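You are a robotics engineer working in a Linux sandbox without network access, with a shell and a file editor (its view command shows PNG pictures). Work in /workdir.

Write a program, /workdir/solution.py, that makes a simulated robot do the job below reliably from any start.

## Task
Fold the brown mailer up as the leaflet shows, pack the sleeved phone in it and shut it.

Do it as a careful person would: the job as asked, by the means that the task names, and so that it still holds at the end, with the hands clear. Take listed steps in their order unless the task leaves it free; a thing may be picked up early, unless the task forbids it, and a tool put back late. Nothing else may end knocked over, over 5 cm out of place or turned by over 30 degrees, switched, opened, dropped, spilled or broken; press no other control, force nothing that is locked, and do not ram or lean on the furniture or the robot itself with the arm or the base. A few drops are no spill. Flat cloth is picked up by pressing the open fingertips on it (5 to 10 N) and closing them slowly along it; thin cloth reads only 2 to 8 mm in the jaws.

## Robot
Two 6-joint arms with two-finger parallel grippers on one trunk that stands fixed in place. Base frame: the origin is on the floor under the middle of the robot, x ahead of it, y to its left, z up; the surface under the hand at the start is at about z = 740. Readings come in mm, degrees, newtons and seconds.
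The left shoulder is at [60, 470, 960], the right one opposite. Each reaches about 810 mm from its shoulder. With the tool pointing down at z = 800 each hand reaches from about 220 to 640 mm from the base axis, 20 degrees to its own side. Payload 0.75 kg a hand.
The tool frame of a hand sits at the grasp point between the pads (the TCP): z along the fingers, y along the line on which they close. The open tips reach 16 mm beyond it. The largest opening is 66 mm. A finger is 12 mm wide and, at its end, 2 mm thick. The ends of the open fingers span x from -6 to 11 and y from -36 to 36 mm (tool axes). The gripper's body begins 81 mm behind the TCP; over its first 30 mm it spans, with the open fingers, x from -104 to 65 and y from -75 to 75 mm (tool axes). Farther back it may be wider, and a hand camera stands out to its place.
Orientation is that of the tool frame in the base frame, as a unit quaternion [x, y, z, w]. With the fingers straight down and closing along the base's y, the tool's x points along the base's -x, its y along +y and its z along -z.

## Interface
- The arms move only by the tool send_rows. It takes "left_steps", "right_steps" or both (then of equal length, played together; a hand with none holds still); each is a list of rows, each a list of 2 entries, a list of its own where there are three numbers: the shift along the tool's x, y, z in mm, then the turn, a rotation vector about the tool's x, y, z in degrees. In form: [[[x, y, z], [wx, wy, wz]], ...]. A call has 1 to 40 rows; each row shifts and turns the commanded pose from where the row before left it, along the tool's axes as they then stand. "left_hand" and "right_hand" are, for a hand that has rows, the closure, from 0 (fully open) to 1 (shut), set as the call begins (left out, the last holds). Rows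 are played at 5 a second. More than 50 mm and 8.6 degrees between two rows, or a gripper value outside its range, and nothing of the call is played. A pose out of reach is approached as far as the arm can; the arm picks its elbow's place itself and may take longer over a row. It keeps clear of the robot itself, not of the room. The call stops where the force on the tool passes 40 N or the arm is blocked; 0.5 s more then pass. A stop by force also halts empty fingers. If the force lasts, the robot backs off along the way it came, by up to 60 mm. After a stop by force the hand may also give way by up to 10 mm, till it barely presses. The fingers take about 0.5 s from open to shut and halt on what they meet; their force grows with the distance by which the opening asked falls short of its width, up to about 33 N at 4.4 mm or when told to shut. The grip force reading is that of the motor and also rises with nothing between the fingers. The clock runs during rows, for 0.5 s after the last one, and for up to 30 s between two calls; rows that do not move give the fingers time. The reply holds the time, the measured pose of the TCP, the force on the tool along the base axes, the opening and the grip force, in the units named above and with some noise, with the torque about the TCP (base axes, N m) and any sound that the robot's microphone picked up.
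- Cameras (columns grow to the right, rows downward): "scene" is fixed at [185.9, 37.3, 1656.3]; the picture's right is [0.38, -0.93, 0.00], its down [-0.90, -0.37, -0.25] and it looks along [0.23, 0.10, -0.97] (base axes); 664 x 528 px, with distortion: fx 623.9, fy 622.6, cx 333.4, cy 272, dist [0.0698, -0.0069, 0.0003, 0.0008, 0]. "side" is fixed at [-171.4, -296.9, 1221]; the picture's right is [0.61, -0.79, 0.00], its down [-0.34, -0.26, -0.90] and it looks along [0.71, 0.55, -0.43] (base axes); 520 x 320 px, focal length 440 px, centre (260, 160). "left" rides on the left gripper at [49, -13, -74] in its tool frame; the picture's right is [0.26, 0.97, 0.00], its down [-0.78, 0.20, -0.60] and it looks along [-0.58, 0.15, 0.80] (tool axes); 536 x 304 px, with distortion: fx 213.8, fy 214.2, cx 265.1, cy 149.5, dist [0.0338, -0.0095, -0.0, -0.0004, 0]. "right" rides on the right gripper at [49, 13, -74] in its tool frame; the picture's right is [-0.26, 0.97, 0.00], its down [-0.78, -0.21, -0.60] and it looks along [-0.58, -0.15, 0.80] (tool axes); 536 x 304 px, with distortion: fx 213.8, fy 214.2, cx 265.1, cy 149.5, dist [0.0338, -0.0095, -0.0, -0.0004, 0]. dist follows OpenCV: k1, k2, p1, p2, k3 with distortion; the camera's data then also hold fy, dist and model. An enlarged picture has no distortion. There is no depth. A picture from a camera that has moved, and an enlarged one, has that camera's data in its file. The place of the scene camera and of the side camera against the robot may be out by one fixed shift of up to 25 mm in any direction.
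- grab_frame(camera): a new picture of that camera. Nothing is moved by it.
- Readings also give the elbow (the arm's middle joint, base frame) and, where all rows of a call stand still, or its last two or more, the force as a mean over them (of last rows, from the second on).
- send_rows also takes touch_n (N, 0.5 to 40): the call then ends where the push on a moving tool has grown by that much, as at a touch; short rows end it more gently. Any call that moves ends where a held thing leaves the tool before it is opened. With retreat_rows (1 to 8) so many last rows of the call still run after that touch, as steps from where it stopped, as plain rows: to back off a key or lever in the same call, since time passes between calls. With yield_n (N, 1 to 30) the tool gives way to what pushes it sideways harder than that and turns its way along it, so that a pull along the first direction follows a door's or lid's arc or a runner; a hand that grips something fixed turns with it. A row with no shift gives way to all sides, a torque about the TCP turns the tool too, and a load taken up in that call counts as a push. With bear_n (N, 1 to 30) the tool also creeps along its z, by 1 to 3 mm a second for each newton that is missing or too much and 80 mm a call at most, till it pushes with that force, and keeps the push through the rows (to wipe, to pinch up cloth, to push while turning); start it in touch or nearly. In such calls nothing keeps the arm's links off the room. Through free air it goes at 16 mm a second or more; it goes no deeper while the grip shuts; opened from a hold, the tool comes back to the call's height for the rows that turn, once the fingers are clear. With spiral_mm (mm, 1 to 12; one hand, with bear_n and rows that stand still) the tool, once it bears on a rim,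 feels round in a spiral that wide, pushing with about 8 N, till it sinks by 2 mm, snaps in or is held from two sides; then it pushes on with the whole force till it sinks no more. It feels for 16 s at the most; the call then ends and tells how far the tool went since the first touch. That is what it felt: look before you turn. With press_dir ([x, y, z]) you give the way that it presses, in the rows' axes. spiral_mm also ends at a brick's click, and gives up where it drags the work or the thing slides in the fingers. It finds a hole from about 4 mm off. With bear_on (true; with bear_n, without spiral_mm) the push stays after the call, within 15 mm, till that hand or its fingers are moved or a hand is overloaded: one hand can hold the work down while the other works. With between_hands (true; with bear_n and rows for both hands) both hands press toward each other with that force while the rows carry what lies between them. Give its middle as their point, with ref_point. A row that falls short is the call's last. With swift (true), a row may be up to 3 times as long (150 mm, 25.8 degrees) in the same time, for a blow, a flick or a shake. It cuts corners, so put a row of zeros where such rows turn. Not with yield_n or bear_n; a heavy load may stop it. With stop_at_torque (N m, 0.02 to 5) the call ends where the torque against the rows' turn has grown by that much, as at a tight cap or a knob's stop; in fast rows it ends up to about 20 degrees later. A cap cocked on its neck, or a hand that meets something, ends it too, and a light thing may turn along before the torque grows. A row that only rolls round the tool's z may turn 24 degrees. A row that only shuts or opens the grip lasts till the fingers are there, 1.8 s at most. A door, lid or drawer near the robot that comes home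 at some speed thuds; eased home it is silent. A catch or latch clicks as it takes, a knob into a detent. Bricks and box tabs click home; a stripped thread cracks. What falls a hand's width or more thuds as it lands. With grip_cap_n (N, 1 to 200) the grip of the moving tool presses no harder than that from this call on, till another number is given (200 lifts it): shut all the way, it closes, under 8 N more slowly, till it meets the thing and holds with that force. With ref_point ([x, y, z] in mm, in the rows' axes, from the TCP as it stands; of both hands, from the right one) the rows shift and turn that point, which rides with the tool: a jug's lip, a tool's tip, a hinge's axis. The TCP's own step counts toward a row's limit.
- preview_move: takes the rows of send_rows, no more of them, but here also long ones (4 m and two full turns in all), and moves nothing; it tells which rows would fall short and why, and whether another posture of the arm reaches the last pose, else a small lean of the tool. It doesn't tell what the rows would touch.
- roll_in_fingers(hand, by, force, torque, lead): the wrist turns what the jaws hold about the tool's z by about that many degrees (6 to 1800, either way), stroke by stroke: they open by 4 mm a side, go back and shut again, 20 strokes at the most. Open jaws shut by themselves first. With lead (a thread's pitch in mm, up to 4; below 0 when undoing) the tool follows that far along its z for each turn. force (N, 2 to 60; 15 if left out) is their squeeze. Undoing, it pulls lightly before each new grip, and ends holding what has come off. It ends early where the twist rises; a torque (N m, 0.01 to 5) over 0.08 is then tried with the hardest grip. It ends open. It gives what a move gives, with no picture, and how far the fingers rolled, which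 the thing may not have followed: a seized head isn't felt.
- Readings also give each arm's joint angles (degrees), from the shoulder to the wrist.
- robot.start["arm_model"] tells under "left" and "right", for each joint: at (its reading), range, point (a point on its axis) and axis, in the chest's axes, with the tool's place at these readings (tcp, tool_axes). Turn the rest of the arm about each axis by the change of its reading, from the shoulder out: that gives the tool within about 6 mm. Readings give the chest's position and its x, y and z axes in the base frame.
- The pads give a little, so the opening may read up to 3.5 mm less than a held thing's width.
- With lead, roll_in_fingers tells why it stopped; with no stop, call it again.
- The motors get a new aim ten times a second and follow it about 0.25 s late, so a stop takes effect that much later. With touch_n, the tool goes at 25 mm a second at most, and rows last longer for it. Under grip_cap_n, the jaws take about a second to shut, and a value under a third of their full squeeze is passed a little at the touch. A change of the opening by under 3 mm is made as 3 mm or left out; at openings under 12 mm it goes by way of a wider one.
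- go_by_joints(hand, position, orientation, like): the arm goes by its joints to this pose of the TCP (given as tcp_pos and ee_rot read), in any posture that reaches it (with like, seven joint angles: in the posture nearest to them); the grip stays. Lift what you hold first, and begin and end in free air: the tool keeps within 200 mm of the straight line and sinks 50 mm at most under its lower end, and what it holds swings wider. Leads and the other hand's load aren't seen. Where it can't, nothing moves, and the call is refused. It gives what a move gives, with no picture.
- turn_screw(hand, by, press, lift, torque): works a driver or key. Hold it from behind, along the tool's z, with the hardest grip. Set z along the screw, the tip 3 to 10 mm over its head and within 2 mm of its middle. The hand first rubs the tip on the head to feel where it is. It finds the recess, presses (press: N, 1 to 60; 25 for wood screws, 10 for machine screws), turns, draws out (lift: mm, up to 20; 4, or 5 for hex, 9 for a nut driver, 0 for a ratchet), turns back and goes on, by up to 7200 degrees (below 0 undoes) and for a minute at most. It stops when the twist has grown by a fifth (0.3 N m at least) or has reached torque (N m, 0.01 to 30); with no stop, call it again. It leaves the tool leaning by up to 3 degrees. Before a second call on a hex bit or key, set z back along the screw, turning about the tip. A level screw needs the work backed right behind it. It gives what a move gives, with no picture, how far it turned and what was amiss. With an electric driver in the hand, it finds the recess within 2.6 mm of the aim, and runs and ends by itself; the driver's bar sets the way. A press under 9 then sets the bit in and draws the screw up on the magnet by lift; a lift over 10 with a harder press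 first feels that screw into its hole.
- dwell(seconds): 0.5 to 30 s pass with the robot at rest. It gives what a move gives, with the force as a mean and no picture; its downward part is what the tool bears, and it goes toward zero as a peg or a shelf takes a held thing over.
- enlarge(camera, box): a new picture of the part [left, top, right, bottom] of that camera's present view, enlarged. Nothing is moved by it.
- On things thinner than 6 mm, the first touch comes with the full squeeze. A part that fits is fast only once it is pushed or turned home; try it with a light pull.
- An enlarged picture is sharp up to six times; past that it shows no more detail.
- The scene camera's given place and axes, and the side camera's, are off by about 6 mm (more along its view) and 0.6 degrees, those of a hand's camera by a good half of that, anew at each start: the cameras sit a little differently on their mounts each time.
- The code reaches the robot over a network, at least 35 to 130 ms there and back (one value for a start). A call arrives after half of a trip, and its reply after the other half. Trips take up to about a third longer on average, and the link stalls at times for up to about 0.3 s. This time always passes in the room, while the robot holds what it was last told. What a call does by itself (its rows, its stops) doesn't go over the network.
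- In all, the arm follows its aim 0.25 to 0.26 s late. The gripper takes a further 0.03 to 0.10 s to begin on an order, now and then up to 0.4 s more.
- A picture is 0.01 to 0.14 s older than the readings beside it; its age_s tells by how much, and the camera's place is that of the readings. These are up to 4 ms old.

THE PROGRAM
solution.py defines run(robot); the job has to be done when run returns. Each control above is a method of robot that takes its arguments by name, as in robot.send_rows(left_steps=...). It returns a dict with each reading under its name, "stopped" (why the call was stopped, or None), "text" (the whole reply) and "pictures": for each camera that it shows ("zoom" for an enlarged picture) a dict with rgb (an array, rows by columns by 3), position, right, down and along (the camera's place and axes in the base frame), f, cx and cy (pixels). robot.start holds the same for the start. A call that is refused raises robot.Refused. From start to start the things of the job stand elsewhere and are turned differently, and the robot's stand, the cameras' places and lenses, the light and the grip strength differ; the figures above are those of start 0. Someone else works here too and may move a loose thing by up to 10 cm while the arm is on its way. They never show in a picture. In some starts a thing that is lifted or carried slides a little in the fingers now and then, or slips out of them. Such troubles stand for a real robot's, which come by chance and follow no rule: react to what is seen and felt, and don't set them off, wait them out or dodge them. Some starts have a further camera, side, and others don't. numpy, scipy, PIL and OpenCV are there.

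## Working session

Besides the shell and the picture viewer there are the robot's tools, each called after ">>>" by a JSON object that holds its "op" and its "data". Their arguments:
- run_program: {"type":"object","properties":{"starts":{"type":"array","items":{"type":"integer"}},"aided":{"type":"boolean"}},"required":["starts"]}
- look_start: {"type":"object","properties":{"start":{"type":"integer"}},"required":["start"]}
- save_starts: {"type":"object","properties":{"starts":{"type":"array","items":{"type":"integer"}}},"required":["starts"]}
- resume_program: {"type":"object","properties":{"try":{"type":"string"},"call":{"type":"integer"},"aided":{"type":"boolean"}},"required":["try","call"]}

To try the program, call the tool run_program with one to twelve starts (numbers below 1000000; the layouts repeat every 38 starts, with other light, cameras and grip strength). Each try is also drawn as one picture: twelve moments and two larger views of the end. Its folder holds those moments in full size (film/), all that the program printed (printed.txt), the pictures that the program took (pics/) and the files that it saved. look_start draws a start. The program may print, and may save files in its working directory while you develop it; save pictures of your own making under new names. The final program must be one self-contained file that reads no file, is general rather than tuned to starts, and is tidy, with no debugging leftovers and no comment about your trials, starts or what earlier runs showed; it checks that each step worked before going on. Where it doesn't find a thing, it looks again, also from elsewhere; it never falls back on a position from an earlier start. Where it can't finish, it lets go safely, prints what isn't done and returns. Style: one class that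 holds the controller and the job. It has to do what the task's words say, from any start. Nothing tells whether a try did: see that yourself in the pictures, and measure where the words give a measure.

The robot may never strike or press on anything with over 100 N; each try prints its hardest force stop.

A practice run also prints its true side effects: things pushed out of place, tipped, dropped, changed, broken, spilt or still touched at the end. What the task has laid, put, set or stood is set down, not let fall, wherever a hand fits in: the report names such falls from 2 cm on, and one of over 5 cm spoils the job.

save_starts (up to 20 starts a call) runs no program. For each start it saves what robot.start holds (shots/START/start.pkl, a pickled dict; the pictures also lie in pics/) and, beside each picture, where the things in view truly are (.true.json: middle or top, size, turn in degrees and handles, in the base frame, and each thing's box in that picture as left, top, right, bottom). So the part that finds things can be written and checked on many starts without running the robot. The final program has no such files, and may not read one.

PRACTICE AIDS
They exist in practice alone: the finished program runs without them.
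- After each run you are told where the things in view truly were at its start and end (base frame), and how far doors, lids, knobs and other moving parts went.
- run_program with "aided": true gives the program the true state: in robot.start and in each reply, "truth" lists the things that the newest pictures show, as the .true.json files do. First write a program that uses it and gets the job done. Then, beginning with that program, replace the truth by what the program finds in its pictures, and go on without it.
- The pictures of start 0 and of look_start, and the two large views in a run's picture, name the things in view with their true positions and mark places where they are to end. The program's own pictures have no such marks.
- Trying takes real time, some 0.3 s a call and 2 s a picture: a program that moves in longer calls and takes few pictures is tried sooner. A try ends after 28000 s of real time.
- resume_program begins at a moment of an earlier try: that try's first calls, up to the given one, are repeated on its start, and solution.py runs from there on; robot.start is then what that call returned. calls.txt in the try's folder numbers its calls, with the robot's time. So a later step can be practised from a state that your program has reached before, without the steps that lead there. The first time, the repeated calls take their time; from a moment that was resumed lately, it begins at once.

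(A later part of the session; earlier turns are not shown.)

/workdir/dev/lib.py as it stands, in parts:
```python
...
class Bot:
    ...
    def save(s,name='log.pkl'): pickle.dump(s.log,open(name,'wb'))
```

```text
truly, at the end (base frame, mm): brown mailer middle [370.0, 94.0, 741.0], turned -89.0 degrees; sleeved phone middle [377.0, 92.0, 755.0], turned 1.0 degrees; brown mailer inside top [374.0, 94.0, 743.0], turned -89.0 degrees; brown mailer left wall top middle [369.0, 184.0, 786.0], turned to 93.4 degrees (shut 90.0, open 0.0); brown mailer left front ear middle [338.0, 184.0, 763.0], turned to 89.4 degrees (shut 90.0, open 0.0); brown mailer left outer wall middle [369.0, 188.0, 764.0], turned to 89.4 degrees (shut 90.0, open 0.0); brown mailer left lid wing middle [369.0, 174.0, 768.0], turned to 97.5 degrees (shut 90.0, open 0.0); brown mailer left inner wall middle [369.0, 180.0, 764.0], turned to 85.7 degrees (shut 90.0, open 0.0); brown mailer left back ear middle [399.0, 184.0, 762.0], turned to 89.5 degrees (shut 90.0, open 0.0); blue parts tray middle [345.0, -151.0, 745.0], turned -75.0 degrees; brown mailer front wall middle [316.0, 93.0, 764.0], turned to 89.4 degrees (shut 90.0, open 0.0); brown mailer tuck flap middle [319.0, 93.0, 763.0], turned to 87.9 degrees (shut 90.0, open 0.0); brown mailer lid middle [371.0, 94.0, 784.0], turned to 91.5 degrees (shut 90.0, open 0.0); brown mailer back wall middle [423.0, 94.0, 764.0], turned to 91.0 degrees (shut 90.0, open 0.0); brown mailer right wall top middle [371.0, 4.0, 786.0], turned to 94.1 degrees (shut 90.0, open 0.0); brown mailer right lid wing middle [370.0, 13.0, 768.0], turned to 94.1 degrees (shut 90.0, open 0.0)
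truly, parts that move: brown mailer tuck flap turns from 90 (shut) to 0 (open) degrees: -0 at the start, -0 to 117.6 on the way, 87.9 at the end; brown mailer lid turns from 90 (shut) to 0 (open) degrees: -0 at the start, -3.9 to 91.5 on the way, 91.5 at the end; brown mailer right lid wing turns from 90 (shut) to 0 (open) degrees: 0 at the start, 0 to 169.8 on the way, 94.1 at the end; brown mailer back wall turns from 90 (shut) to 0 (open) degrees: -0 at the start, -0 to 156.5 on the way, 91 at the end; brown mailer left lid wing turns from 90 (shut) to 0 (open) degrees: 0 at the start, 0 to 163.5 on the way, 97.5 at the end; brown mailer right back ear turns from 90 (shut) to 0 (open) degrees: 0 at the start, -59.7 to 152.4 on the way, 89.5 at the end; brown mailer front wall turns from 90 (shut) to 0 (open) degrees: 0 at the start, 0 to 151.6 on the way, 89.4 at the end; brown mailer left front ear turns from 90 (shut) to 0 (open) degrees: -0 at the start, -49.4 to 154.2 on the way, 89.4 at the end
lay the blank ready: once more
lay the blank ready: once more
move the mailer: once more
The phone is packed and the mailer is shut.

start 354: the program ran to its end; ended at 2216 s after 1103 calls; force stops 0; side effects: none; picture: runs/155_start354/film.png
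truly, at the start (base frame, mm): brown mailer middle [338.0, 155.0, 741.0], turned -116.0 degrees; sleeved phone middle [385.0, -94.0, 756.0], turned -112.0 degrees; brown mailer inside top [341.0, 153.0, 743.0], turned -116.0 degrees; brown mailer right back ear middle [355.0, 20.0, 741.0], turned to 0.0 degrees (shut 90.0, open 0.0); blue parts tray middle [385.0, -94.0, 745.0], turned -112.0 degrees; brown mailer right lid wing middle [432.0, -1.0, 741.0], turned to 0.0 degrees (shut 90.0, open 0.0); brown mailer right inner wall middle [263.0, 5.0, 741.0], turned to 0.0 degrees (shut 90.0, open 0.0); brown mailer right wall top middle [275.0, 28.0, 741.0], turned to 0.0 degrees (shut 90.0, open 0.0); brown mailer right outer wall middle [286.0, 51.0, 741.0], turned to 0.0 degrees (shut 90.0, open 0.0); brown mailer back wall middle [406.0, 121.0, 741.0], turned to -0.0 degrees (shut 90.0, open 0.0); brown mailer lid middle [473.0, 87.0, 741.0], turned to -0.0 degrees (shut 90.0, open 0.0); brown mailer left front ear middle [321.0, 290.0, 741.0], turned to -0.0 degrees (shut 90.0, open 0.0); brown mailer right front ear middle [220.0, 87.0, 741.0], turned to -0.0 degrees (shut 90.0, open 0.0); brown mailer left outer wall middle [390.0, 259.0, 741.0], turned to 0.0 degrees (shut 90.0, open 0.0); brown mailer left wall top middle [401.0, 282.0, 741.0], turned to 0.0 degrees (shut 90.0, open 0.0); brown mailer left inner wall middle [412.0, 305.0, 741.0], turned to 0.0 degrees (shut 90.0, open 0.0)
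truly, at the end (base frame, mm): brown mailer middle [374.0, 161.0, 741.0], turned -89.0 degrees; sleeved phone middle [383.0, 160.0, 755.0], turned 180.0 degrees; brown mailer inside top [378.0, 161.0, 743.0], turned -89.0 degrees; brown mailer left wall top middle [374.0, 251.0, 786.0], turned to 93.7 degrees (shut 90.0, open 0.0); brown mailer left front ear middle [342.0, 250.0, 763.0], turned to 89.4 degrees (shut 90.0, open 0.0); brown mailer left lid wing middle [373.0, 242.0, 768.0], turned to 90.6 degrees (shut 90.0, open 0.0); brown mailer left outer wall middle [374.0, 254.0, 764.0], turned to 89.4 degrees (shut 90.0, open 0.0); brown mailer left inner wall middle [374.0, 247.0, 764.0], turned to 85.4 degrees (shut 90.0, open 0.0); brown mailer front wall middle [320.0, 160.0, 764.0], turned to 89.4 degrees (shut 90.0, open 0.0); brown mailer tuck flap middle [323.0, 160.0, 763.0], turned to 87.9 degrees (shut 90.0, open 0.0); brown mailer left back ear middle [404.0, 251.0, 762.0], turned to 89.5 degrees (shut 90.0, open 0.0); brown mailer lid middle [375.0, 161.0, 784.0], turned to 91.5 degrees (shut 90.0, open 0.0); brown mailer back wall middle [428.0, 161.0, 764.0], turned to 91.0 degrees (shut 90.0, open 0.0); brown mailer right wall top middle [375.0, 70.0, 786.0], turned to 94.0 degrees (shut 90.0, open 0.0); brown mailer right front ear middle [344.0, 70.0, 763.0], turned to 89.4 degrees (shut 90.0, open 0.0); brown mailer right lid wing middle [375.0, 80.0, 768.0], turned to 93.3 degrees (shut 90.0, open 0.0)
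truly, parts that move: brown mailer right back ear turns from 90 (shut) to 0 (open) degrees: 0 at the start, -42.7 to 145.6 on the way, 89.5 at the end; brown mailer right lid wing turns from 90 (shut) to 0 (open) degrees: 0 at the start, 0 to 166.6 on the way, 93.3 at the end; brown mailer right inner wall turns from 90 (shut) to 0 (open) degrees: 0 at the start, 0 to 109.2 on the way, 85.1 at the end; brown mailer right wall top turns from 90 (shut) to 0 (open) degrees: 0 at the start, -1.8 to 99.4 on the way, 94 at the end; brown mailer right outer wall turns from 90 (shut) to 0 (open) degrees: 0 at the start, -0.6 to 90.6 on the way, 89.4 at the end; brown mailer back wall turns from 90 (shut) to 0 (open) degrees: -0 at the start, -0.1 to 151.7 on the way, 91 at the end; brown mailer lid turns from 90 (shut) to 0 (open) degrees: -0 at the start, -4.2 to 91.5 on the way, 91.5 at the end; brown mailer left front ear turns from 90 (shut) to 0 (open) degrees: -0 at the start, -23 to 157 on the way, 89.4 at the end
lay the blank ready: once more
lay the blank ready: once more
lift the right side flap: once more
The phone is packed and the mailer is shut.

start 355: the program ran to its end; ended at 2206 s after 1071 calls; force stops 0; side effects: none; picture: runs/155_start355/film.png
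truly, at the start (base frame, mm): brown mailer middle [407.0, 203.0, 741.0], turned 3.0 degrees; sleeved phone middle [377.0, -68.0, 756.0], turned 115.0 degrees; brown mailer inside top [407.0, 207.0, 743.0], turned 3.0 degrees; blue parts tray middle [377.0, -68.0, 745.0], turned 115.0 degrees; brown mailer left front ear middle [298.0, 122.0, 741.0], turned to -0.0 degrees (shut 90.0, open 0.0); brown mailer front wall middle [411.0, 127.0, 741.0], turned to 0.0 degrees (shut 90.0, open 0.0); brown mailer tuck flap middle [396.0, 426.0, 741.0], turned to -0.0 degrees (shut 90.0, open 0.0); brown mailer left outer wall middle [292.0, 197.0, 741.0], turned to 0.0 degrees (shut 90.0, open 0.0); brown mailer left wall top middle [266.0, 196.0, 741.0], turned to 0.0 degrees (shut 90.0, open 0.0); brown mailer left inner wall middle [240.0, 195.0, 741.0], turned to 0.0 degrees (shut 90.0, open 0.0); brown mailer lid middle [400.0, 355.0, 741.0], turned to -0.0 degrees (shut 90.0, open 0.0); brown mailer right lid wing middle [497.0, 362.0, 741.0], turned to 0.0 degrees (shut 90.0, open 0.0); brown mailer left lid wing middle [302.0, 352.0, 741.0], turned to 0.0 degrees (shut 90.0, open 0.0); brown mailer back wall middle [403.0, 280.0, 741.0], turned to -0.0 degrees (shut 90.0, open 0.0); brown mailer right back ear middle [516.0, 284.0, 741.0], turned to 0.0 degrees (shut 90.0, open 0.0); brown mailer right front ear middle [524.0, 134.0, 741.0], turned to -0.0 degrees (shut 90.0, open 0.0)
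truly, at the end (base frame, mm): brown mailer middle [373.0, 188.0, 741.0], turned -89.0 degrees; sleeved phone middle [381.0, 186.0, 755.0], turned -180.0 degrees; brown mailer inside top [377.0, 188.0, 743.0], turned -89.0 degrees; brown mailer left wall top middle [371.0, 278.0, 786.0], turned to 93.6 degrees (shut 90.0, open 0.0); brown mailer left front ear middle [340.0, 277.0, 763.0], turned to 89.4 degrees (shut 90.0, open 0.0); brown mailer left lid wing middle [371.0, 270.0, 768.0], turned to 91.0 degrees (shut 90.0, open 0.0); brown mailer left outer wall middle [371.0, 281.0, 764.0], turned to 89.4 degrees (shut 90.0, open 0.0); brown mailer left inner wall middle [371.0, 274.0, 764.0], turned to 85.5 degrees (shut 90.0, open 0.0); brown mailer front wall middle [319.0, 187.0, 764.0], turned to 89.4 degrees (shut 90.0, open 0.0); brown mailer tuck flap middle [322.0, 187.0, 763.0], turned to 87.9 degrees (shut 90.0, open 0.0); brown mailer lid middle [374.0, 188.0, 784.0], turned to 91.5 degrees (shut 90.0, open 0.0); brown mailer left back ear middle [401.0, 279.0, 762.0], turned to 89.5 degrees (shut 90.0, open 0.0); brown mailer back wall middle [427.0, 189.0, 764.0], turned to 91.0 degrees (shut 90.0, open 0.0); brown mailer right wall top middle [375.0, 98.0, 786.0], turned to 93.4 degrees (shut 90.0, open 0.0); brown mailer right front ear middle [344.0, 97.0, 763.0], turned to 89.4 degrees (shut 90.0, open 0.0); brown mailer right lid wing middle [374.0, 106.0, 768.0], turned to 91.1 degrees (shut 90.0, open 0.0)
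truly, parts that move: brown mailer left front ear turns from 90 (shut) to 0 (open) degrees: -0 at the start, -29.1 to 149.9 on the way, 89.4 at the end; brown mailer front wall turns from 90 (shut) to 0 (open) degrees: 0 at the start, -0.3 to 146.9 on the way, 89.4 at the end; brown mailer tuck flap turns from 90 (shut) to 0 (open) degrees: -0 at the start, -0.2 to 104.3 on the way, 87.9 at the end; brown mailer left outer wall turns from 90 (shut) to 0 (open) degrees: 0 at the start, -0.3 to 90.6 on the way, 89.4 at the end; brown mailer left wall top turns from 90 (shut) to 0 (open) degrees: 0 at the start, 0 to 99.5 on the way, 93.6 at the end; brown mailer left inner wall turns from 90 (shut) to 0 (open) degrees: 0 at the start, 0 to 109.6 on the way, 85.5 at the end; brown mailer lid turns from 90 (shut) to 0 (open) degrees: -0 at the start, -3.8 to 91.5 on the way, 91.5 at the end; brown mailer right lid wing turns from 90 (shut) to 0 (open) degrees: 0 at the start, 0 to 168.1 on the way, 91.1 at the end
lay the blank ready: once more
move the mailer: once more
The phone is packed and the mailer is shut.

start 356: the program ran to its end; ended at 2149 s after 1041 calls; force stops 0; side effects: none; picture: runs/155_start356/film.png
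truly, at the start (base frame, mm): brown mailer middle [386.0, 201.0, 741.0], turned 13.0 degrees; sleeved phone middle [362.0, -58.0, 756.0], turned 106.0 degrees; brown mailer inside top [386.0, 205.0, 743.0], turned 13.0 degrees; blue parts tray middle [362.0, -58.0, 745.0], turned 106.0 degrees; brown mailer left front ear middle [294.0, 102.0, 741.0], turned to -0.0 degrees (shut 90.0, open 0.0); brown mailer front wall middle [404.0, 127.0, 741.0], turned to 0.0 degrees (shut 90.0, open 0.0); brown mailer lid middle [352.0, 348.0, 741.0], turned to -0.0 degrees (shut 90.0, open 0.0); brown mailer right lid wing middle [447.0, 373.0, 741.0], turned to 0.0 degrees (shut 90.0, open 0.0); brown mailer tuck flap middle [336.0, 418.0, 741.0], turned to -0.0 degrees (shut 90.0, open 0.0); brown mailer left outer wall middle [274.0, 174.0, 741.0], turned to 0.0 degrees (shut 90.0, open 0.0); brown mailer left wall top middle [248.0, 168.0, 741.0], turned to 0.0 degrees (shut 90.0, open 0.0); brown mailer left inner wall middle [224.0, 163.0, 741.0], turned to 0.0 degrees (shut 90.0, open 0.0); brown mailer back wall middle [369.0, 276.0, 741.0], turned to -0.0 degrees (shut 90.0, open 0.0); brown mailer right back ear middle [479.0, 300.0, 741.0], turned to 0.0 degrees (shut 90.0, open 0.0); brown mailer right front ear middle [514.0, 154.0, 741.0], turned to -0.0 degrees (shut 90.0, open 0.0); brown mailer left lid wing middle [256.0, 328.0, 741.0], turned to 0.0 degrees (shut 90.0, open 0.0)
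truly, at the end (base frame, mm): brown mailer middle [369.0, 188.0, 741.0], turned -87.0 degrees; sleeved phone middle [378.0, 191.0, 755.0], turned -178.0 degrees; brown mailer inside top [373.0, 188.0, 743.0], turned -87.0 degrees; brown mailer left wall top middle [364.0, 278.0, 786.0], turned to 93.6 degrees (shut 90.0, open 0.0); brown mailer left front ear middle [333.0, 276.0, 763.0], turned to 89.4 degrees (shut 90.0, open 0.0); brown mailer left lid wing middle [364.0, 269.0, 768.0], turned to 94.2 degrees (shut 90.0, open 0.0); brown mailer left outer wall middle [364.0, 281.0, 764.0], turned to 89.4 degrees (shut 90.0, open 0.0); brown mailer left inner wall middle [364.0, 274.0, 764.0], turned to 85.5 degrees (shut 90.0, open 0.0); brown mailer front wall middle [314.0, 185.0, 764.0], turned to 89.4 degrees (shut 90.0, open 0.0); brown mailer tuck flap middle [317.0, 185.0, 763.0], turned to 87.9 degrees (shut 90.0, open 0.0); brown mailer lid middle [369.0, 188.0, 784.0], turned to 91.5 degrees (shut 90.0, open 0.0); brown mailer left back ear middle [395.0, 279.0, 762.0], turned to 89.5 degrees (shut 90.0, open 0.0); brown mailer back wall middle [422.0, 190.0, 764.0], turned to 91.0 degrees (shut 90.0, open 0.0); brown mailer right wall top middle [373.0, 98.0, 786.0], turned to 94.0 degrees (shut 90.0, open 0.0); brown mailer right front ear middle [342.0, 96.0, 763.0], turned to 89.4 degrees (shut 90.0, open 0.0); brown mailer right lid wing middle [372.0, 106.0, 768.0], turned to 91.9 degrees (shut 90.0, open 0.0)
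truly, parts that move: brown mailer left front ear turns from 90 (shut) to 0 (open) degrees: -0 at the start, -27.9 to 151.3 on the way, 89.4 at the end; brown mailer front wall turns from 90 (shut) to 0 (open) degrees: 0 at the start, -0.3 to 146.3 on the way, 89.4 at the end; brown mailer lid turns from 90 (shut) to 0 (open) degrees: -0 at the start, -4.7 to 91.5 on the way, 91.5 at the end; brown mailer right lid wing turns from 90 (shut) to 0 (open) degrees: 0 at the start, 0 to 160.3 on the way, 91.9 at the end; brown mailer tuck flap turns from 90 (shut) to 0 (open) degrees: -0 at the start, -0.1 to 110.9 on the way, 87.9 at the end; brown mailer left outer wall turns from 90 (shut) to 0 (open) degrees: 0 at the start, -0.3 to 90.6 on the way, 89.4 at the end; brown mailer left wall top turns from 90 (shut) to 0 (open) degrees: 0 at the start, -0.4 to 99.6 on the way, 93.6 at the end; brown mailer left inner wall turns from 90 (shut) to 0 (open) degrees: 0 at the start, 0 to 110.1 on the way, 85.5 at the end
lay the blank ready: once more
The phone is packed and the mailer is shut.

start 357: the program ran to its end; ended at 2209 s after 1113 calls; force stops 0; side effects: none; picture: runs/155_start357/film.png
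truly, at the start (base frame, mm): brown mailer middle [342.0, 193.0, 741.0], turned 180.0 degrees; sleeved phone middle [375.0, -148.0, 756.0], turned -93.0 degrees; brown mailer inside top [342.0, 189.0, 743.0], turned 180.0 degrees; brown mailer tuck flap middle [341.0, -29.0, 741.0], turned to -0.0 degrees (shut 90.0, open 0.0); brown mailer lid middle [341.0, 42.0, 741.0], turned to -0.0 degrees (shut 90.0, open 0.0); blue parts tray middle [375.0, -148.0, 745.0], turned -93.0 degrees; brown mailer left lid wing middle [439.0, 39.0, 741.0], turned to 0.0 degrees (shut 90.0, open 0.0); brown mailer right lid wing middle [243.0, 41.0, 741.0], turned to 0.0 degrees (shut 90.0, open 0.0); brown mailer back wall middle [342.0, 117.0, 741.0], turned to -0.0 degrees (shut 90.0, open 0.0); brown mailer left front ear middle [456.0, 268.0, 741.0], turned to -0.0 degrees (shut 90.0, open 0.0); brown mailer front wall middle [343.0, 270.0, 741.0], turned to 0.0 degrees (shut 90.0, open 0.0); brown mailer left back ear middle [455.0, 117.0, 741.0], turned to 0.0 degrees (shut 90.0, open 0.0); brown mailer left outer wall middle [458.0, 192.0, 741.0], turned to -0.0 degrees (shut 90.0, open 0.0); brown mailer right back ear middle [229.0, 119.0, 741.0], turned to 0.0 degrees (shut 90.0, open 0.0); brown mailer left wall top middle [484.0, 192.0, 741.0], turned to 0.0 degrees (shut 90.0, open 0.0); brown mailer left inner wall middle [510.0, 192.0, 741.0], turned to 0.0 degrees (shut 90.0, open 0.0)
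truly, at the end (base frame, mm): brown mailer middle [364.0, 78.0, 741.0], turned -87.0 degrees; sleeved phone middle [375.0, 77.0, 755.0], turned -177.0 degrees; brown mailer inside top [368.0, 78.0, 743.0], turned -87.0 degrees; brown mailer left wall top middle [359.0, 168.0, 786.0], turned to 93.3 degrees (shut 90.0, open 0.0); brown mailer left front ear middle [328.0, 166.0, 763.0], turned to 89.4 degrees (shut 90.0, open 0.0); brown mailer left outer wall middle [359.0, 171.0, 764.0], turned to 89.4 degrees (shut 90.0, open 0.0); brown mailer left lid wing middle [359.0, 159.0, 768.0], turned to 91.4 degrees (shut 90.0, open 0.0); brown mailer left inner wall middle [360.0, 164.0, 764.0], turned to 85.8 degrees (shut 90.0, open 0.0); brown mailer left back ear middle [390.0, 170.0, 762.0], turned to 89.5 degrees (shut 90.0, open 0.0); blue parts tray middle [376.0, -147.0, 745.0], turned -91.0 degrees; brown mailer front wall middle [310.0, 75.0, 764.0], turned to 89.3 degrees (shut 90.0, open 0.0); brown mailer tuck flap middle [313.0, 75.0, 763.0], turned to 88.1 degrees (shut 90.0, open 0.0); brown mailer lid middle [365.0, 78.0, 784.0], turned to 91.3 degrees (shut 90.0, open 0.0); brown mailer back wall middle [418.0, 81.0, 764.0], turned to 91.2 degrees (shut 90.0, open 0.0); brown mailer right wall top middle [369.0, -12.0, 786.0], turned to 92.3 degrees (shut 90.0, open 0.0); brown mailer right front ear middle [338.0, -14.0, 763.0], turned to 89.4 degrees (shut 90.0, open 0.0)
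truly, parts that move: brown mailer tuck flap turns from 90 (shut) to 0 (open) degrees: -0 at the start, -0 to 113.5 on the way, 88.1 at the end; brown mailer lid turns from 90 (shut) to 0 (open) degrees: -0 at the start, -6.2 to 91.3 on the way, 91.3 at the end; brown mailer left lid wing turns from 90 (shut) to 0 (open) degrees: 0 at the start, 0 to 161.7 on the way, 91.4 at the end; brown mailer right lid wing turns from 90 (shut) to 0 (open) degrees: 0 at the start, 0 to 166.7 on the way, 91.3 at the end; brown mailer back wall turns from 90 (shut) to 0 (open) degrees: -0 at the start, -0.3 to 152.4 on the way, 91.2 at the end; brown mailer left front ear turns from 90 (shut) to 0 (open) degrees: -0 at the start, -27.2 to 151.6 on the way, 89.4 at the end; brown mailer front wall turns from 90 (shut) to 0 (open) degrees: 0 at the start, -0.1 to 145.8 on the way, 89.3 at the end; brown mailer left back ear turns from 90 (shut) to 0 (open) degrees: 0 at the start, -45.4 to 146.9 on the way, 89.5 at the end
lay the blank ready: once more
lay the blank ready: once more
lay the blank ready: once more
lift the tuck flap: once more
The phone is packed and the mailer is shut.

start 358: the program ran to its end; ended at 2052 s after 1038 calls; force stops 0; side effects: none; picture: runs/155_start358/film.png
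truly, at the start (base frame, mm): brown mailer middle [486.0, 93.0, 741.0], turned 40.0 degrees; sleeved phone middle [432.0, -189.0, 756.0], turned -63.0 degrees; brown mailer inside top [483.0, 96.0, 743.0], turned 40.0 degrees; brown mailer lid middle [388.0, 209.0, 741.0], turned to -0.0 degrees (shut 90.0, open 0.0); brown mailer back wall middle [437.0, 152.0, 741.0], turned to -0.0 degrees (shut 90.0, open 0.0); brown mailer left lid wing middle [312.0, 147.0, 741.0], turned to 0.0 degrees (shut 90.0, open 0.0); brown mailer tuck flap middle [342.0, 264.0, 741.0], turned to -0.0 degrees (shut 90.0, open 0.0); brown mailer left back ear middle [351.0, 78.0, 741.0], turned to 0.0 degrees (shut 90.0, open 0.0); brown mailer right lid wing middle [462.0, 274.0, 741.0], turned to 0.0 degrees (shut 90.0, open 0.0); brown mailer right back ear middle [524.0, 224.0, 741.0], turned to 0.0 degrees (shut 90.0, open 0.0); brown mailer left outer wall middle [397.0, 18.0, 741.0], turned to 0.0 degrees (shut 90.0, open 0.0); brown mailer left wall top middle [378.0, 2.0, 741.0], turned to 0.0 degrees (shut 90.0, open 0.0); brown mailer right outer wall middle [575.0, 168.0, 741.0], turned to 0.0 degrees (shut 90.0, open 0.0); brown mailer left inner wall middle [358.0, -15.0, 741.0], turned to 0.0 degrees (shut 90.0, open 0.0); brown mailer right wall top middle [594.0, 185.0, 741.0], turned to 0.0 degrees (shut 90.0, open 0.0); brown mailer front wall middle [535.0, 35.0, 741.0], turned to 0.0 degrees (shut 90.0, open 0.0)
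truly, at the end (base frame, mm): brown mailer middle [373.0, 69.0, 741.0], turned -89.0 degrees; sleeved phone middle [380.0, 65.0, 755.0], turned 2.0 degrees; brown mailer inside top [377.0, 69.0, 743.0], turned -89.0 degrees; brown mailer left wall top middle [371.0, 159.0, 786.0], turned to 93.6 degrees (shut 90.0, open 0.0); brown mailer left front ear middle [340.0, 159.0, 763.0], turned to 89.4 degrees (shut 90.0, open 0.0); brown mailer left outer wall middle [371.0, 163.0, 764.0], turned to 89.4 degrees (shut 90.0, open 0.0); brown mailer left lid wing middle [371.0, 151.0, 768.0], turned to 90.3 degrees (shut 90.0, open 0.0); brown mailer left inner wall middle [372.0, 156.0, 764.0], turned to 85.5 degrees (shut 90.0, open 0.0); brown mailer left back ear middle [402.0, 160.0, 762.0], turned to 89.5 degrees (shut 90.0, open 0.0); blue parts tray middle [433.0, -191.0, 745.0], turned -63.0 degrees; brown mailer front wall middle [318.0, 69.0, 764.0], turned to 89.3 degrees (shut 90.0, open 0.0); brown mailer tuck flap middle [321.0, 68.0, 763.0], turned to 87.9 degrees (shut 90.0, open 0.0); brown mailer lid middle [373.0, 69.0, 784.0], turned to 91.5 degrees (shut 90.0, open 0.0); brown mailer back wall middle [426.0, 70.0, 764.0], turned to 91.0 degrees (shut 90.0, open 0.0); brown mailer right wall top middle [374.0, -21.0, 786.0], turned to 92.9 degrees (shut 90.0, open 0.0); brown mailer right front ear middle [343.0, -21.0, 763.0], turned to 89.4 degrees (shut 90.0, open 0.0)
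truly, parts that move: brown mailer lid turns from 90 (shut) to 0 (open) degrees: -0 at the start, -3.8 to 91.5 on the way, 91.5 at the end; brown mailer back wall turns from 90 (shut) to 0 (open) degrees: -0 at the start, -0.1 to 151.4 on the way, 91 at the end; brown mailer left lid wing turns from 90 (shut) to 0 (open) degrees: 0 at the start, 0 to 165.3 on the way, 90.3 at the end; brown mailer tuck flap turns from 90 (shut) to 0 (open) degrees: -0 at the start, -0.2 to 109.7 on the way, 87.9 at the end; brown mailer left back ear turns from 90 (shut) to 0 (open) degrees: 0 at the start, -41.5 to 149.7 on the way, 89.5 at the end; brown mailer right lid wing turns from 90 (shut) to 0 (open) degrees: 0 at the start, 0 to 161.8 on the way, 88.5 at the end; brown mailer right back ear turns from 90 (shut) to 0 (open) degrees: 0 at the start, -41.5 to 142.6 on the way, 89.5 at the end; brown mailer left outer wall turns from 90 (shut) to 0 (open) degrees: 0 at the start, -0.3 to 90.6 on the way, 89.4 at the end
lay the blank ready: once more
The phone is packed and the mailer is shut.

start 359: the program ran to its end; ended at 2000 s after 991 calls; force stops 0; side effects: none; picture: runs/155_start359/film.png
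truly, at the start (base frame, mm): brown mailer middle [391.0, 66.0, 741.0], turned -2.0 degrees; sleeved phone middle [347.0, -262.0, 756.0], turned -109.0 degrees; brown mailer inside top [391.0, 70.0, 743.0], turned -2.0 degrees; brown mailer back wall middle [394.0, 143.0, 741.0], turned to -0.0 degrees (shut 90.0, open 0.0); brown mailer left back ear middle [281.0, 146.0, 741.0], turned to 0.0 degrees (shut 90.0, open 0.0); brown mailer left outer wall middle [275.0, 71.0, 741.0], turned to 0.0 degrees (shut 90.0, open 0.0); brown mailer left wall top middle [249.0, 72.0, 741.0], turned to 0.0 degrees (shut 90.0, open 0.0); brown mailer left inner wall middle [224.0, 73.0, 741.0], turned to 0.0 degrees (shut 90.0, open 0.0); brown mailer front wall middle [388.0, -10.0, 741.0], turned to 0.0 degrees (shut 90.0, open 0.0); brown mailer left lid wing middle [300.0, 224.0, 741.0], turned to 0.0 degrees (shut 90.0, open 0.0); brown mailer lid middle [397.0, 218.0, 741.0], turned to -0.0 degrees (shut 90.0, open 0.0); brown mailer left front ear middle [275.0, -4.0, 741.0], turned to -0.0 degrees (shut 90.0, open 0.0); brown mailer right back ear middle [507.0, 137.0, 741.0], turned to 0.0 degrees (shut 90.0, open 0.0); brown mailer right outer wall middle [507.0, 62.0, 741.0], turned to 0.0 degrees (shut 90.0, open 0.0); brown mailer right lid wing middle [495.0, 216.0, 741.0], turned to 0.0 degrees (shut 90.0, open 0.0); brown mailer tuck flap middle [400.0, 289.0, 741.0], turned to -0.0 degrees (shut 90.0, open 0.0)
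truly, at the end (base frame, mm): brown mailer middle [376.0, -11.0, 741.0], turned -90.0 degrees; sleeved phone middle [386.0, -12.0, 755.0], turned 180.0 degrees; brown mailer inside top [380.0, -11.0, 743.0], turned -90.0 degrees; blue parts tray middle [348.0, -261.0, 745.0], turned -109.0 degrees; brown mailer right wall top middle [376.0, -102.0, 786.0], turned to 93.3 degrees (shut 90.0, open 0.0); brown mailer right front ear middle [345.0, -101.0, 763.0], turned to 89.4 degrees (shut 90.0, open 0.0); brown mailer left wall top middle [376.0, 79.0, 786.0], turned to 94.8 degrees (shut 90.0, open 0.0); brown mailer left front ear middle [345.0, 79.0, 763.0], turned to 89.4 degrees (shut 90.0, open 0.0); brown mailer right outer wall middle [376.0, -105.0, 764.0], turned to 89.4 degrees (shut 90.0, open 0.0); brown mailer right inner wall middle [376.0, -98.0, 764.0], turned to 85.8 degrees (shut 90.0, open 0.0); brown mailer left outer wall middle [376.0, 82.0, 764.0], turned to 89.4 degrees (shut 90.0, open 0.0); brown mailer right lid wing middle [375.0, -92.0, 768.0], turned to 96.0 degrees (shut 90.0, open 0.0); brown mailer left inner wall middle [376.0, 75.0, 764.0], turned to 84.3 degrees (shut 90.0, open 0.0); brown mailer left lid wing middle [375.0, 70.0, 768.0], turned to 92.3 degrees (shut 90.0, open 0.0); brown mailer right back ear middle [406.0, -101.0, 762.0], turned to 89.5 degrees (shut 90.0, open 0.0); brown mailer left back ear middle [406.0, 79.0, 762.0], turned to 89.5 degrees (shut 90.0, open 0.0)
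truly, parts that move: brown mailer back wall turns from 90 (shut) to 0 (open) degrees: -0 at the start, -0.1 to 151.6 on the way, 91.4 at the end; brown mailer left back ear turns from 90 (shut) to 0 (open) degrees: 0 at the start, -42.5 to 146.1 on the way, 89.5 at the end; brown mailer left outer wall turns from 90 (shut) to 0 (open) degrees: 0 at the start, -0.4 to 90.6 on the way, 89.4 at the end; brown mailer left wall top turns from 90 (shut) to 0 (open) degrees: 0 at the start, 0 to 99.1 on the way, 94.8 at the end; brown mailer left inner wall turns from 90 (shut) to 0 (open) degrees: 0 at the start, 0 to 109.3 on the way, 84.3 at the end; brown mailer front wall turns from 90 (shut) to 0 (open) degrees: 0 at the start, 0 to 145.7 on the way, 89.1 at the end; brown mailer left lid wing turns from 90 (shut) to 0 (open) degrees: 0 at the start, 0 to 162.9 on the way, 92.3 at the end; brown mailer lid turns from 90 (shut) to 0 (open) degrees: -0 at the start, -3.3 to 91.1 on the way, 91.1 at the end
The phone is packed and the mailer is shut.

start 360: the program ran to its end; ended at 2139 s after 1074 calls; force stops 0; side effects: none; picture: runs/155_start360/film.png
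truly, at the start (base frame, mm): brown mailer middle [442.0, 180.0, 741.0], turned 156.0 degrees; sleeved phone middle [446.0, -162.0, 756.0], turned -102.0 degrees; brown mailer inside top [441.0, 176.0, 743.0], turned 156.0 degrees; brown mailer tuck flap middle [352.0, -24.0, 741.0], turned to -0.0 degrees (shut 90.0, open 0.0); brown mailer right lid wing middle [291.0, 79.0, 741.0], turned to 0.0 degrees (shut 90.0, open 0.0); brown mailer right outer wall middle [336.0, 227.0, 741.0], turned to 0.0 degrees (shut 90.0, open 0.0); brown mailer lid middle [381.0, 41.0, 741.0], turned to -0.0 degrees (shut 90.0, open 0.0); brown mailer right wall top middle [313.0, 237.0, 741.0], turned to 0.0 degrees (shut 90.0, open 0.0); brown mailer right inner wall middle [289.0, 247.0, 741.0], turned to 0.0 degrees (shut 90.0, open 0.0); brown mailer right front ear middle [369.0, 294.0, 741.0], turned to -0.0 degrees (shut 90.0, open 0.0); brown mailer right back ear middle [309.0, 157.0, 741.0], turned to 0.0 degrees (shut 90.0, open 0.0); brown mailer front wall middle [473.0, 250.0, 741.0], turned to 0.0 degrees (shut 90.0, open 0.0); brown mailer back wall middle [412.0, 110.0, 741.0], turned to -0.0 degrees (shut 90.0, open 0.0); brown mailer left lid wing middle [470.0, 0.0, 741.0], turned to 0.0 degrees (shut 90.0, open 0.0); blue parts tray middle [446.0, -162.0, 745.0], turned -102.0 degrees; brown mailer left outer wall middle [549.0, 133.0, 741.0], turned to 0.0 degrees (shut 90.0, open 0.0)
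truly, at the end (base frame, mm): brown mailer middle [381.0, 81.0, 741.0], turned -88.0 degrees; sleeved phone middle [388.0, 79.0, 755.0], turned -178.0 degrees; brown mailer inside top [385.0, 81.0, 743.0], turned -88.0 degrees; brown mailer left wall top middle [378.0, 171.0, 786.0], turned to 93.6 degrees (shut 90.0, open 0.0); brown mailer left front ear middle [347.0, 170.0, 763.0], turned to 89.4 degrees (shut 90.0, open 0.0); brown mailer left outer wall middle [378.0, 174.0, 764.0], turned to 89.4 degrees (shut 90.0, open 0.0); brown mailer left lid wing middle [378.0, 162.0, 768.0], turned to 93.5 degrees (shut 90.0, open 0.0); brown mailer left inner wall middle [378.0, 167.0, 764.0], turned to 85.4 degrees (shut 90.0, open 0.0); brown mailer left back ear middle [409.0, 172.0, 762.0], turned to 89.5 degrees (shut 90.0, open 0.0); brown mailer front wall middle [327.0, 79.0, 764.0], turned to 89.3 degrees (shut 90.0, open 0.0); brown mailer tuck flap middle [330.0, 79.0, 763.0], turned to 88.0 degrees (shut 90.0, open 0.0); brown mailer lid middle [382.0, 81.0, 784.0], turned to 91.4 degrees (shut 90.0, open 0.0); blue parts tray middle [448.0, -161.0, 745.0], turned -102.0 degrees; brown mailer back wall middle [434.0, 82.0, 764.0], turned to 91.2 degrees (shut 90.0, open 0.0); brown mailer right wall top middle [384.0, -10.0, 786.0], turned to 94.6 degrees (shut 90.0, open 0.0); brown mailer right front ear middle [352.0, -10.0, 763.0], turned to 89.4 degrees (shut 90.0, open 0.0)
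truly, parts that move: brown mailer tuck flap turns from 90 (shut) to 0 (open) degrees: -0 at the start, -0.1 to 113.5 on the way, 88 at the end; brown mailer right lid wing turns from 90 (shut) to 0 (open) degrees: 0 at the start, 0 to 165.5 on the way, 95.7 at the end; brown mailer right outer wall turns from 90 (shut) to 0 (open) degrees: 0 at the start, -0.3 to 90.6 on the way, 89.4 at the end; brown mailer lid turns from 90 (shut) to 0 (open) degrees: -0 at the start, -3.8 to 91.4 on the way, 91.4 at the end; brown mailer right wall top turns from 90 (shut) to 0 (open) degrees: 0 at the start, -0.2 to 98.3 on the way, 94.6 at the end; brown mailer right inner wall turns from 90 (shut) to 0 (open) degrees: 0 at the start, 0 to 108.3 on the way, 84.5 at the end; brown mailer right front ear turns from 90 (shut) to 0 (open) degrees: -0 at the start, -33.4 to 146.5 on the way, 89.4 at the end; brown mailer right back ear turns from 90 (shut) to 0 (open) degrees: 0 at the start, -53.2 to 147.5 on the way, 89.5 at the end
lay the blank ready: once more
lay the blank ready: once more
The phone is packed and the mailer is shut.

start 361: the program ran to its end; ended at 2138 s after 1077 calls; force stops 0; side effects: none; picture: runs/155_start361/film.png
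truly, at the start (base frame, mm): brown mailer middle [296.0, 212.0, 741.0], turned -69.0 degrees; sleeved phone middle [333.0, -117.0, 756.0], turned -58.0 degrees; brown mailer inside top [300.0, 213.0, 743.0], turned -69.0 degrees; brown mailer left back ear middle [327.0, 344.0, 741.0], turned to 0.0 degrees (shut 90.0, open 0.0); brown mailer left wall top middle [246.0, 344.0, 741.0], turned to 0.0 degrees (shut 90.0, open 0.0); brown mailer left inner wall middle [237.0, 368.0, 741.0], turned to 0.0 degrees (shut 90.0, open 0.0); brown mailer left outer wall middle [255.0, 320.0, 741.0], turned to 0.0 degrees (shut 90.0, open 0.0); brown mailer left lid wing middle [405.0, 357.0, 741.0], turned to 0.0 degrees (shut 90.0, open 0.0); blue parts tray middle [333.0, -117.0, 745.0], turned -58.0 degrees; brown mailer right inner wall middle [355.0, 55.0, 741.0], turned to 0.0 degrees (shut 90.0, open 0.0); brown mailer right front ear middle [266.0, 79.0, 741.0], turned to -0.0 degrees (shut 90.0, open 0.0); brown mailer back wall middle [368.0, 239.0, 741.0], turned to -0.0 degrees (shut 90.0, open 0.0); brown mailer right wall top middle [346.0, 79.0, 741.0], turned to 0.0 degrees (shut 90.0, open 0.0); brown mailer left front ear middle [186.0, 291.0, 741.0], turned to -0.0 degrees (shut 90.0, open 0.0); brown mailer lid middle [438.0, 265.0, 741.0], turned to -0.0 degrees (shut 90.0, open 0.0); brown mailer right outer wall middle [337.0, 103.0, 741.0], turned to 0.0 degrees (shut 90.0, open 0.0)
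truly, at the end (base frame, mm): brown mailer middle [378.0, 146.0, 741.0], turned -89.0 degrees; sleeved phone middle [385.0, 145.0, 755.0], turned 0.0 degrees; brown mailer inside top [382.0, 146.0, 743.0], turned -89.0 degrees; brown mailer left wall top middle [376.0, 236.0, 786.0], turned to 93.0 degrees (shut 90.0, open 0.0); brown mailer left front ear middle [345.0, 236.0, 763.0], turned to 89.4 degrees (shut 90.0, open 0.0); brown mailer left outer wall middle [376.0, 240.0, 764.0], turned to 89.4 degrees (shut 90.0, open 0.0); brown mailer left lid wing middle [376.0, 227.0, 768.0], turned to 95.2 degrees (shut 90.0, open 0.0); brown mailer left inner wall middle [377.0, 233.0, 764.0], turned to 86.1 degrees (shut 90.0, open 0.0); brown mailer left back ear middle [407.0, 237.0, 762.0], turned to 89.5 degrees (shut 90.0, open 0.0); brown mailer front wall middle [324.0, 145.0, 764.0], turned to 89.3 degrees (shut 90.0, open 0.0); brown mailer tuck flap middle [327.0, 145.0, 763.0], turned to 87.9 degrees (shut 90.0, open 0.0); brown mailer lid middle [379.0, 146.0, 784.0], turned to 91.4 degrees (shut 90.0, open 0.0); blue parts tray middle [332.0, -117.0, 745.0], turned -58.0 degrees; brown mailer back wall middle [432.0, 147.0, 764.0], turned to 91.1 degrees (shut 90.0, open 0.0); brown mailer right wall top middle [380.0, 56.0, 786.0], turned to 93.0 degrees (shut 90.0, open 0.0); brown mailer right front ear middle [349.0, 55.0, 763.0], turned to 89.4 degrees (shut 90.0, open 0.0)
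truly, parts that move: brown mailer left back ear turns from 90 (shut) to 0 (open) degrees: 0 at the start, -35.5 to 146.5 on the way, 89.5 at the end; brown mailer left wall top turns from 90 (shut) to 0 (open) degrees: 0 at the start, -0.1 to 99.5 on the way, 93 at the end; brown mailer left inner wall turns from 90 (shut) to 0 (open) degrees: 0 at the start, 0 to 108.4 on the way, 86.1 at the end; brown mailer left outer wall turns from 90 (shut) to 0 (open) degrees: 0 at the start, -0.3 to 90.6 on the way, 89.4 at the end; brown mailer left lid wing turns from 90 (shut) to 0 (open) degrees: 0 at the start, 0 to 163.4 on the way, 95.2 at the end; brown mailer right inner wall turns from 90 (shut) to 0 (open) degrees: 0 at the start, -0.5 to 109.1 on the way, 86.1 at the end; brown mailer right front ear turns from 90 (shut) to 0 (open) degrees: -0 at the start, -22.4 to 146.8 on the way, 89.4 at the end; brown mailer back wall turns from 90 (shut) to 0 (open) degrees: -0 at the start, -0.1 to 149.9 on the way, 91.1 at the end
lay the blank ready: once more
lay the blank ready: once more
The phone is packed and the mailer is shut.

start 382: the program ran to its end; ended at 2009 s after 1006 calls; force stops 0; side effects: none; picture: runs/155_start382/film.png
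truly, at the start (base frame, mm): brown mailer middle [366.0, 69.0, 741.0], turned -28.0 degrees; sleeved phone middle [344.0, -152.0, 756.0], turned -124.0 degrees; brown mailer inside top [367.0, 72.0, 743.0], turned -28.0 degrees; brown mailer left lid wing middle [351.0, 250.0, 741.0], turned to 0.0 degrees (shut 90.0, open 0.0); brown mailer lid middle [436.0, 203.0, 741.0], turned to -0.0 degrees (shut 90.0, open 0.0); brown mailer tuck flap middle [470.0, 265.0, 741.0], turned to -0.0 degrees (shut 90.0, open 0.0); brown mailer back wall middle [401.0, 136.0, 741.0], turned to -0.0 degrees (shut 90.0, open 0.0); brown mailer left back ear middle [301.0, 188.0, 741.0], turned to 0.0 degrees (shut 90.0, open 0.0); brown mailer right lid wing middle [524.0, 158.0, 741.0], turned to 0.0 degrees (shut 90.0, open 0.0); blue parts tray middle [344.0, -152.0, 745.0], turned -124.0 degrees; brown mailer left outer wall middle [263.0, 123.0, 741.0], turned to 0.0 degrees (shut 90.0, open 0.0); brown mailer right back ear middle [501.0, 82.0, 741.0], turned to 0.0 degrees (shut 90.0, open 0.0); brown mailer left wall top middle [240.0, 135.0, 741.0], turned to 0.0 degrees (shut 90.0, open 0.0); brown mailer right front ear middle [430.0, -51.0, 741.0], turned to -0.0 degrees (shut 90.0, open 0.0); brown mailer front wall middle [330.0, 1.0, 741.0], turned to 0.0 degrees (shut 90.0, open 0.0); brown mailer left inner wall middle [218.0, 147.0, 741.0], turned to 0.0 degrees (shut 90.0, open 0.0)
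truly, at the end (base frame, mm): brown mailer middle [380.0, 112.0, 741.0], turned -90.0 degrees; sleeved phone middle [385.0, 109.0, 755.0], turned 179.0 degrees; brown mailer inside top [384.0, 112.0, 743.0], turned -90.0 degrees; brown mailer left wall top middle [380.0, 203.0, 786.0], turned to 93.0 degrees (shut 90.0, open 0.0); brown mailer left front ear middle [349.0, 202.0, 763.0], turned to 89.4 degrees (shut 90.0, open 0.0); brown mailer left outer wall middle [380.0, 206.0, 764.0], turned to 89.4 degrees (shut 90.0, open 0.0); brown mailer left lid wing middle [380.0, 193.0, 768.0], turned to 93.5 degrees (shut 90.0, open 0.0); brown mailer left inner wall middle [380.0, 199.0, 764.0], turned to 86.1 degrees (shut 90.0, open 0.0); brown mailer left back ear middle [411.0, 202.0, 762.0], turned to 89.5 degrees (shut 90.0, open 0.0); brown mailer front wall middle [326.0, 112.0, 764.0], turned to 89.3 degrees (shut 90.0, open 0.0); blue parts tray middle [346.0, -151.0, 745.0], turned -124.0 degrees; brown mailer tuck flap middle [329.0, 112.0, 763.0], turned to 88.0 degrees (shut 90.0, open 0.0); brown mailer lid middle [381.0, 112.0, 784.0], turned to 91.4 degrees (shut 90.0, open 0.0); brown mailer back wall middle [434.0, 112.0, 764.0], turned to 91.1 degrees (shut 90.0, open 0.0); brown mailer right wall top middle [381.0, 22.0, 786.0], turned to 94.3 degrees (shut 90.0, open 0.0); brown mailer right front ear middle [349.0, 22.0, 763.0], turned to 89.4 degrees (shut 90.0, open 0.0)
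truly, parts that move: brown mailer left lid wing turns from 90 (shut) to 0 (open) degrees: 0 at the start, 0 to 165.5 on the way, 93.5 at the end; brown mailer lid turns from 90 (shut) to 0 (open) degrees: -0 at the start, -3.4 to 91.4 on the way, 91.4 at the end; brown mailer tuck flap turns from 90 (shut) to 0 (open) degrees: -0 at the start, -0.1 to 113.5 on the way, 88 at the end; brown mailer back wall turns from 90 (shut) to 0 (open) degrees: -0 at the start, -0 to 150.8 on the way, 91.1 at the end; brown mailer left back ear turns from 90 (shut) to 0 (open) degrees: 0 at the start, -39.2 to 145 on the way, 89.5 at the end; brown mailer right lid wing turns from 90 (shut) to 0 (open) degrees: 0 at the start, -0.5 to 164.8 on the way, 91.7 at the end; brown mailer left outer wall turns from 90 (shut) to 0 (open) degrees: 0 at the start, -0.3 to 90.6 on the way, 89.4 at the end; brown mailer right back ear turns from 90 (shut) to 0 (open) degrees: 0 at the start, -39.2 to 147.8 on the way, 89.5 at the end
latch the left side wall: left hand out of reach, approached as far as the arm can
The phone is packed and the mailer is shut.
```

```bash
cd /workdir; cmp solution.py runs/155_start382/solution.py && echo same; python3 - <<'E'
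from PIL import Image, ImageDraw
import glob
m=Image.new('RGB',(1600,960))
for i,d in enumerate(sorted(glob.glob('runs/155_start*'))):
    im=Image.open(sorted(glob.glob(d+'/film/*.png'))[-1]).convert('RGB').resize((400,320),Image.LANCZOS)
    ImageDraw.Draw(im).text((4,4),d[-3:],fill=(255,255,0)); m.paste(im,((i%4)*400,(i//4)*320))
m.save('/tmp/end155.png')
E
grep -n -i -E "open\(|pickle|imwrite|truth|/workdir" solution.py
```

```text
same
```

View /tmp/end155.png

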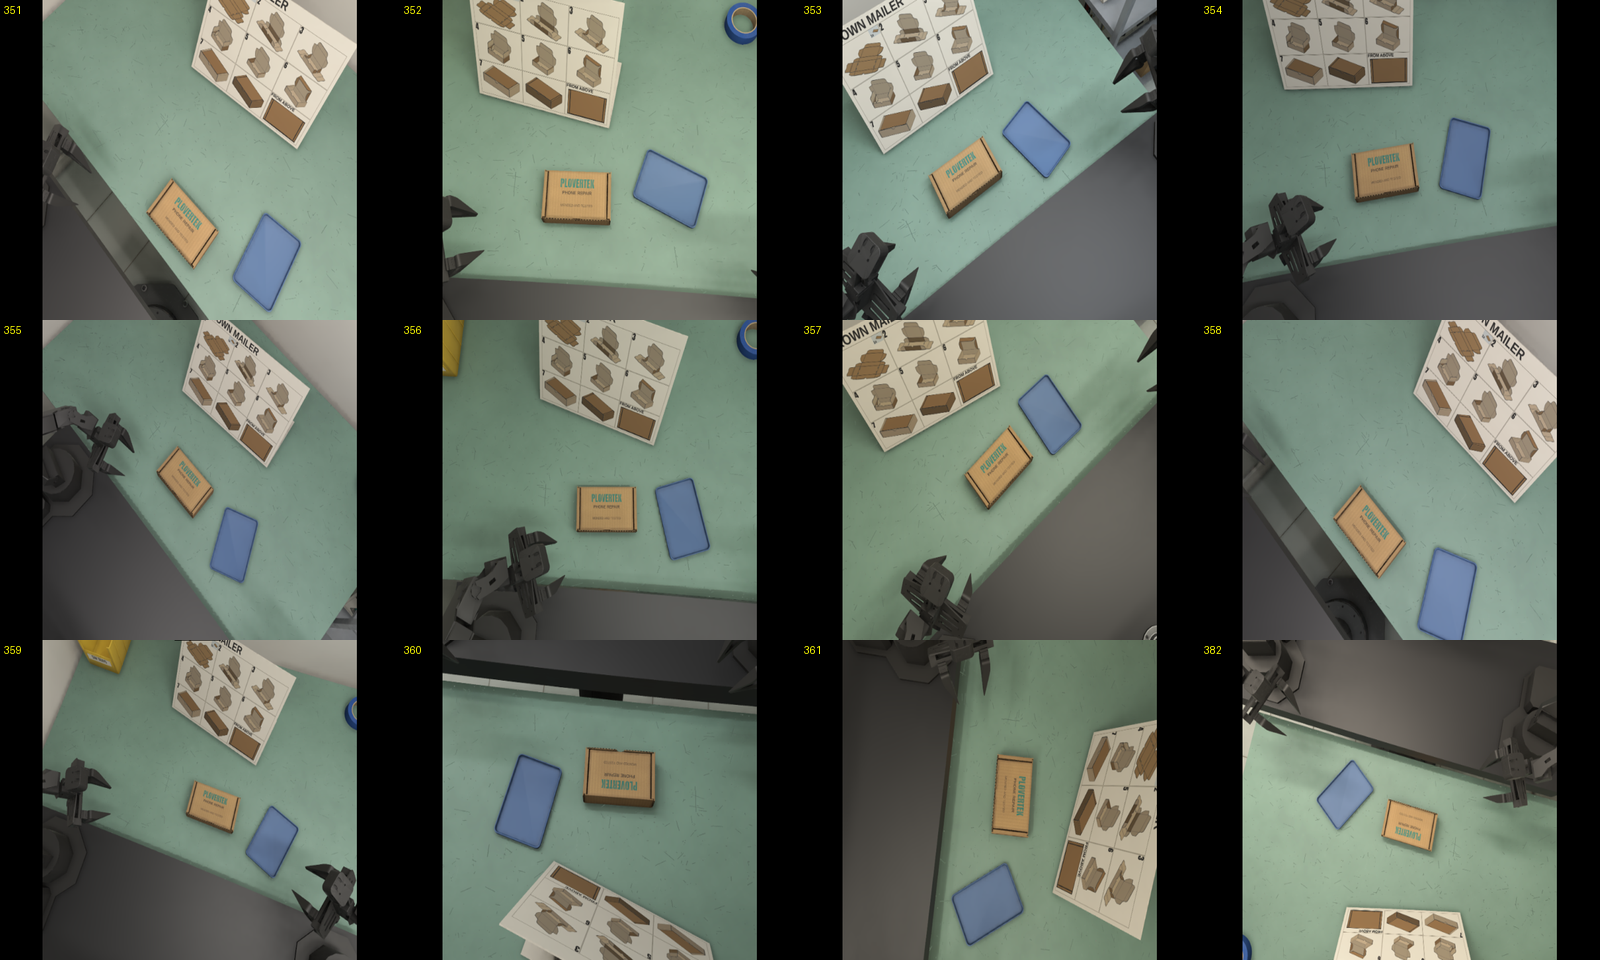

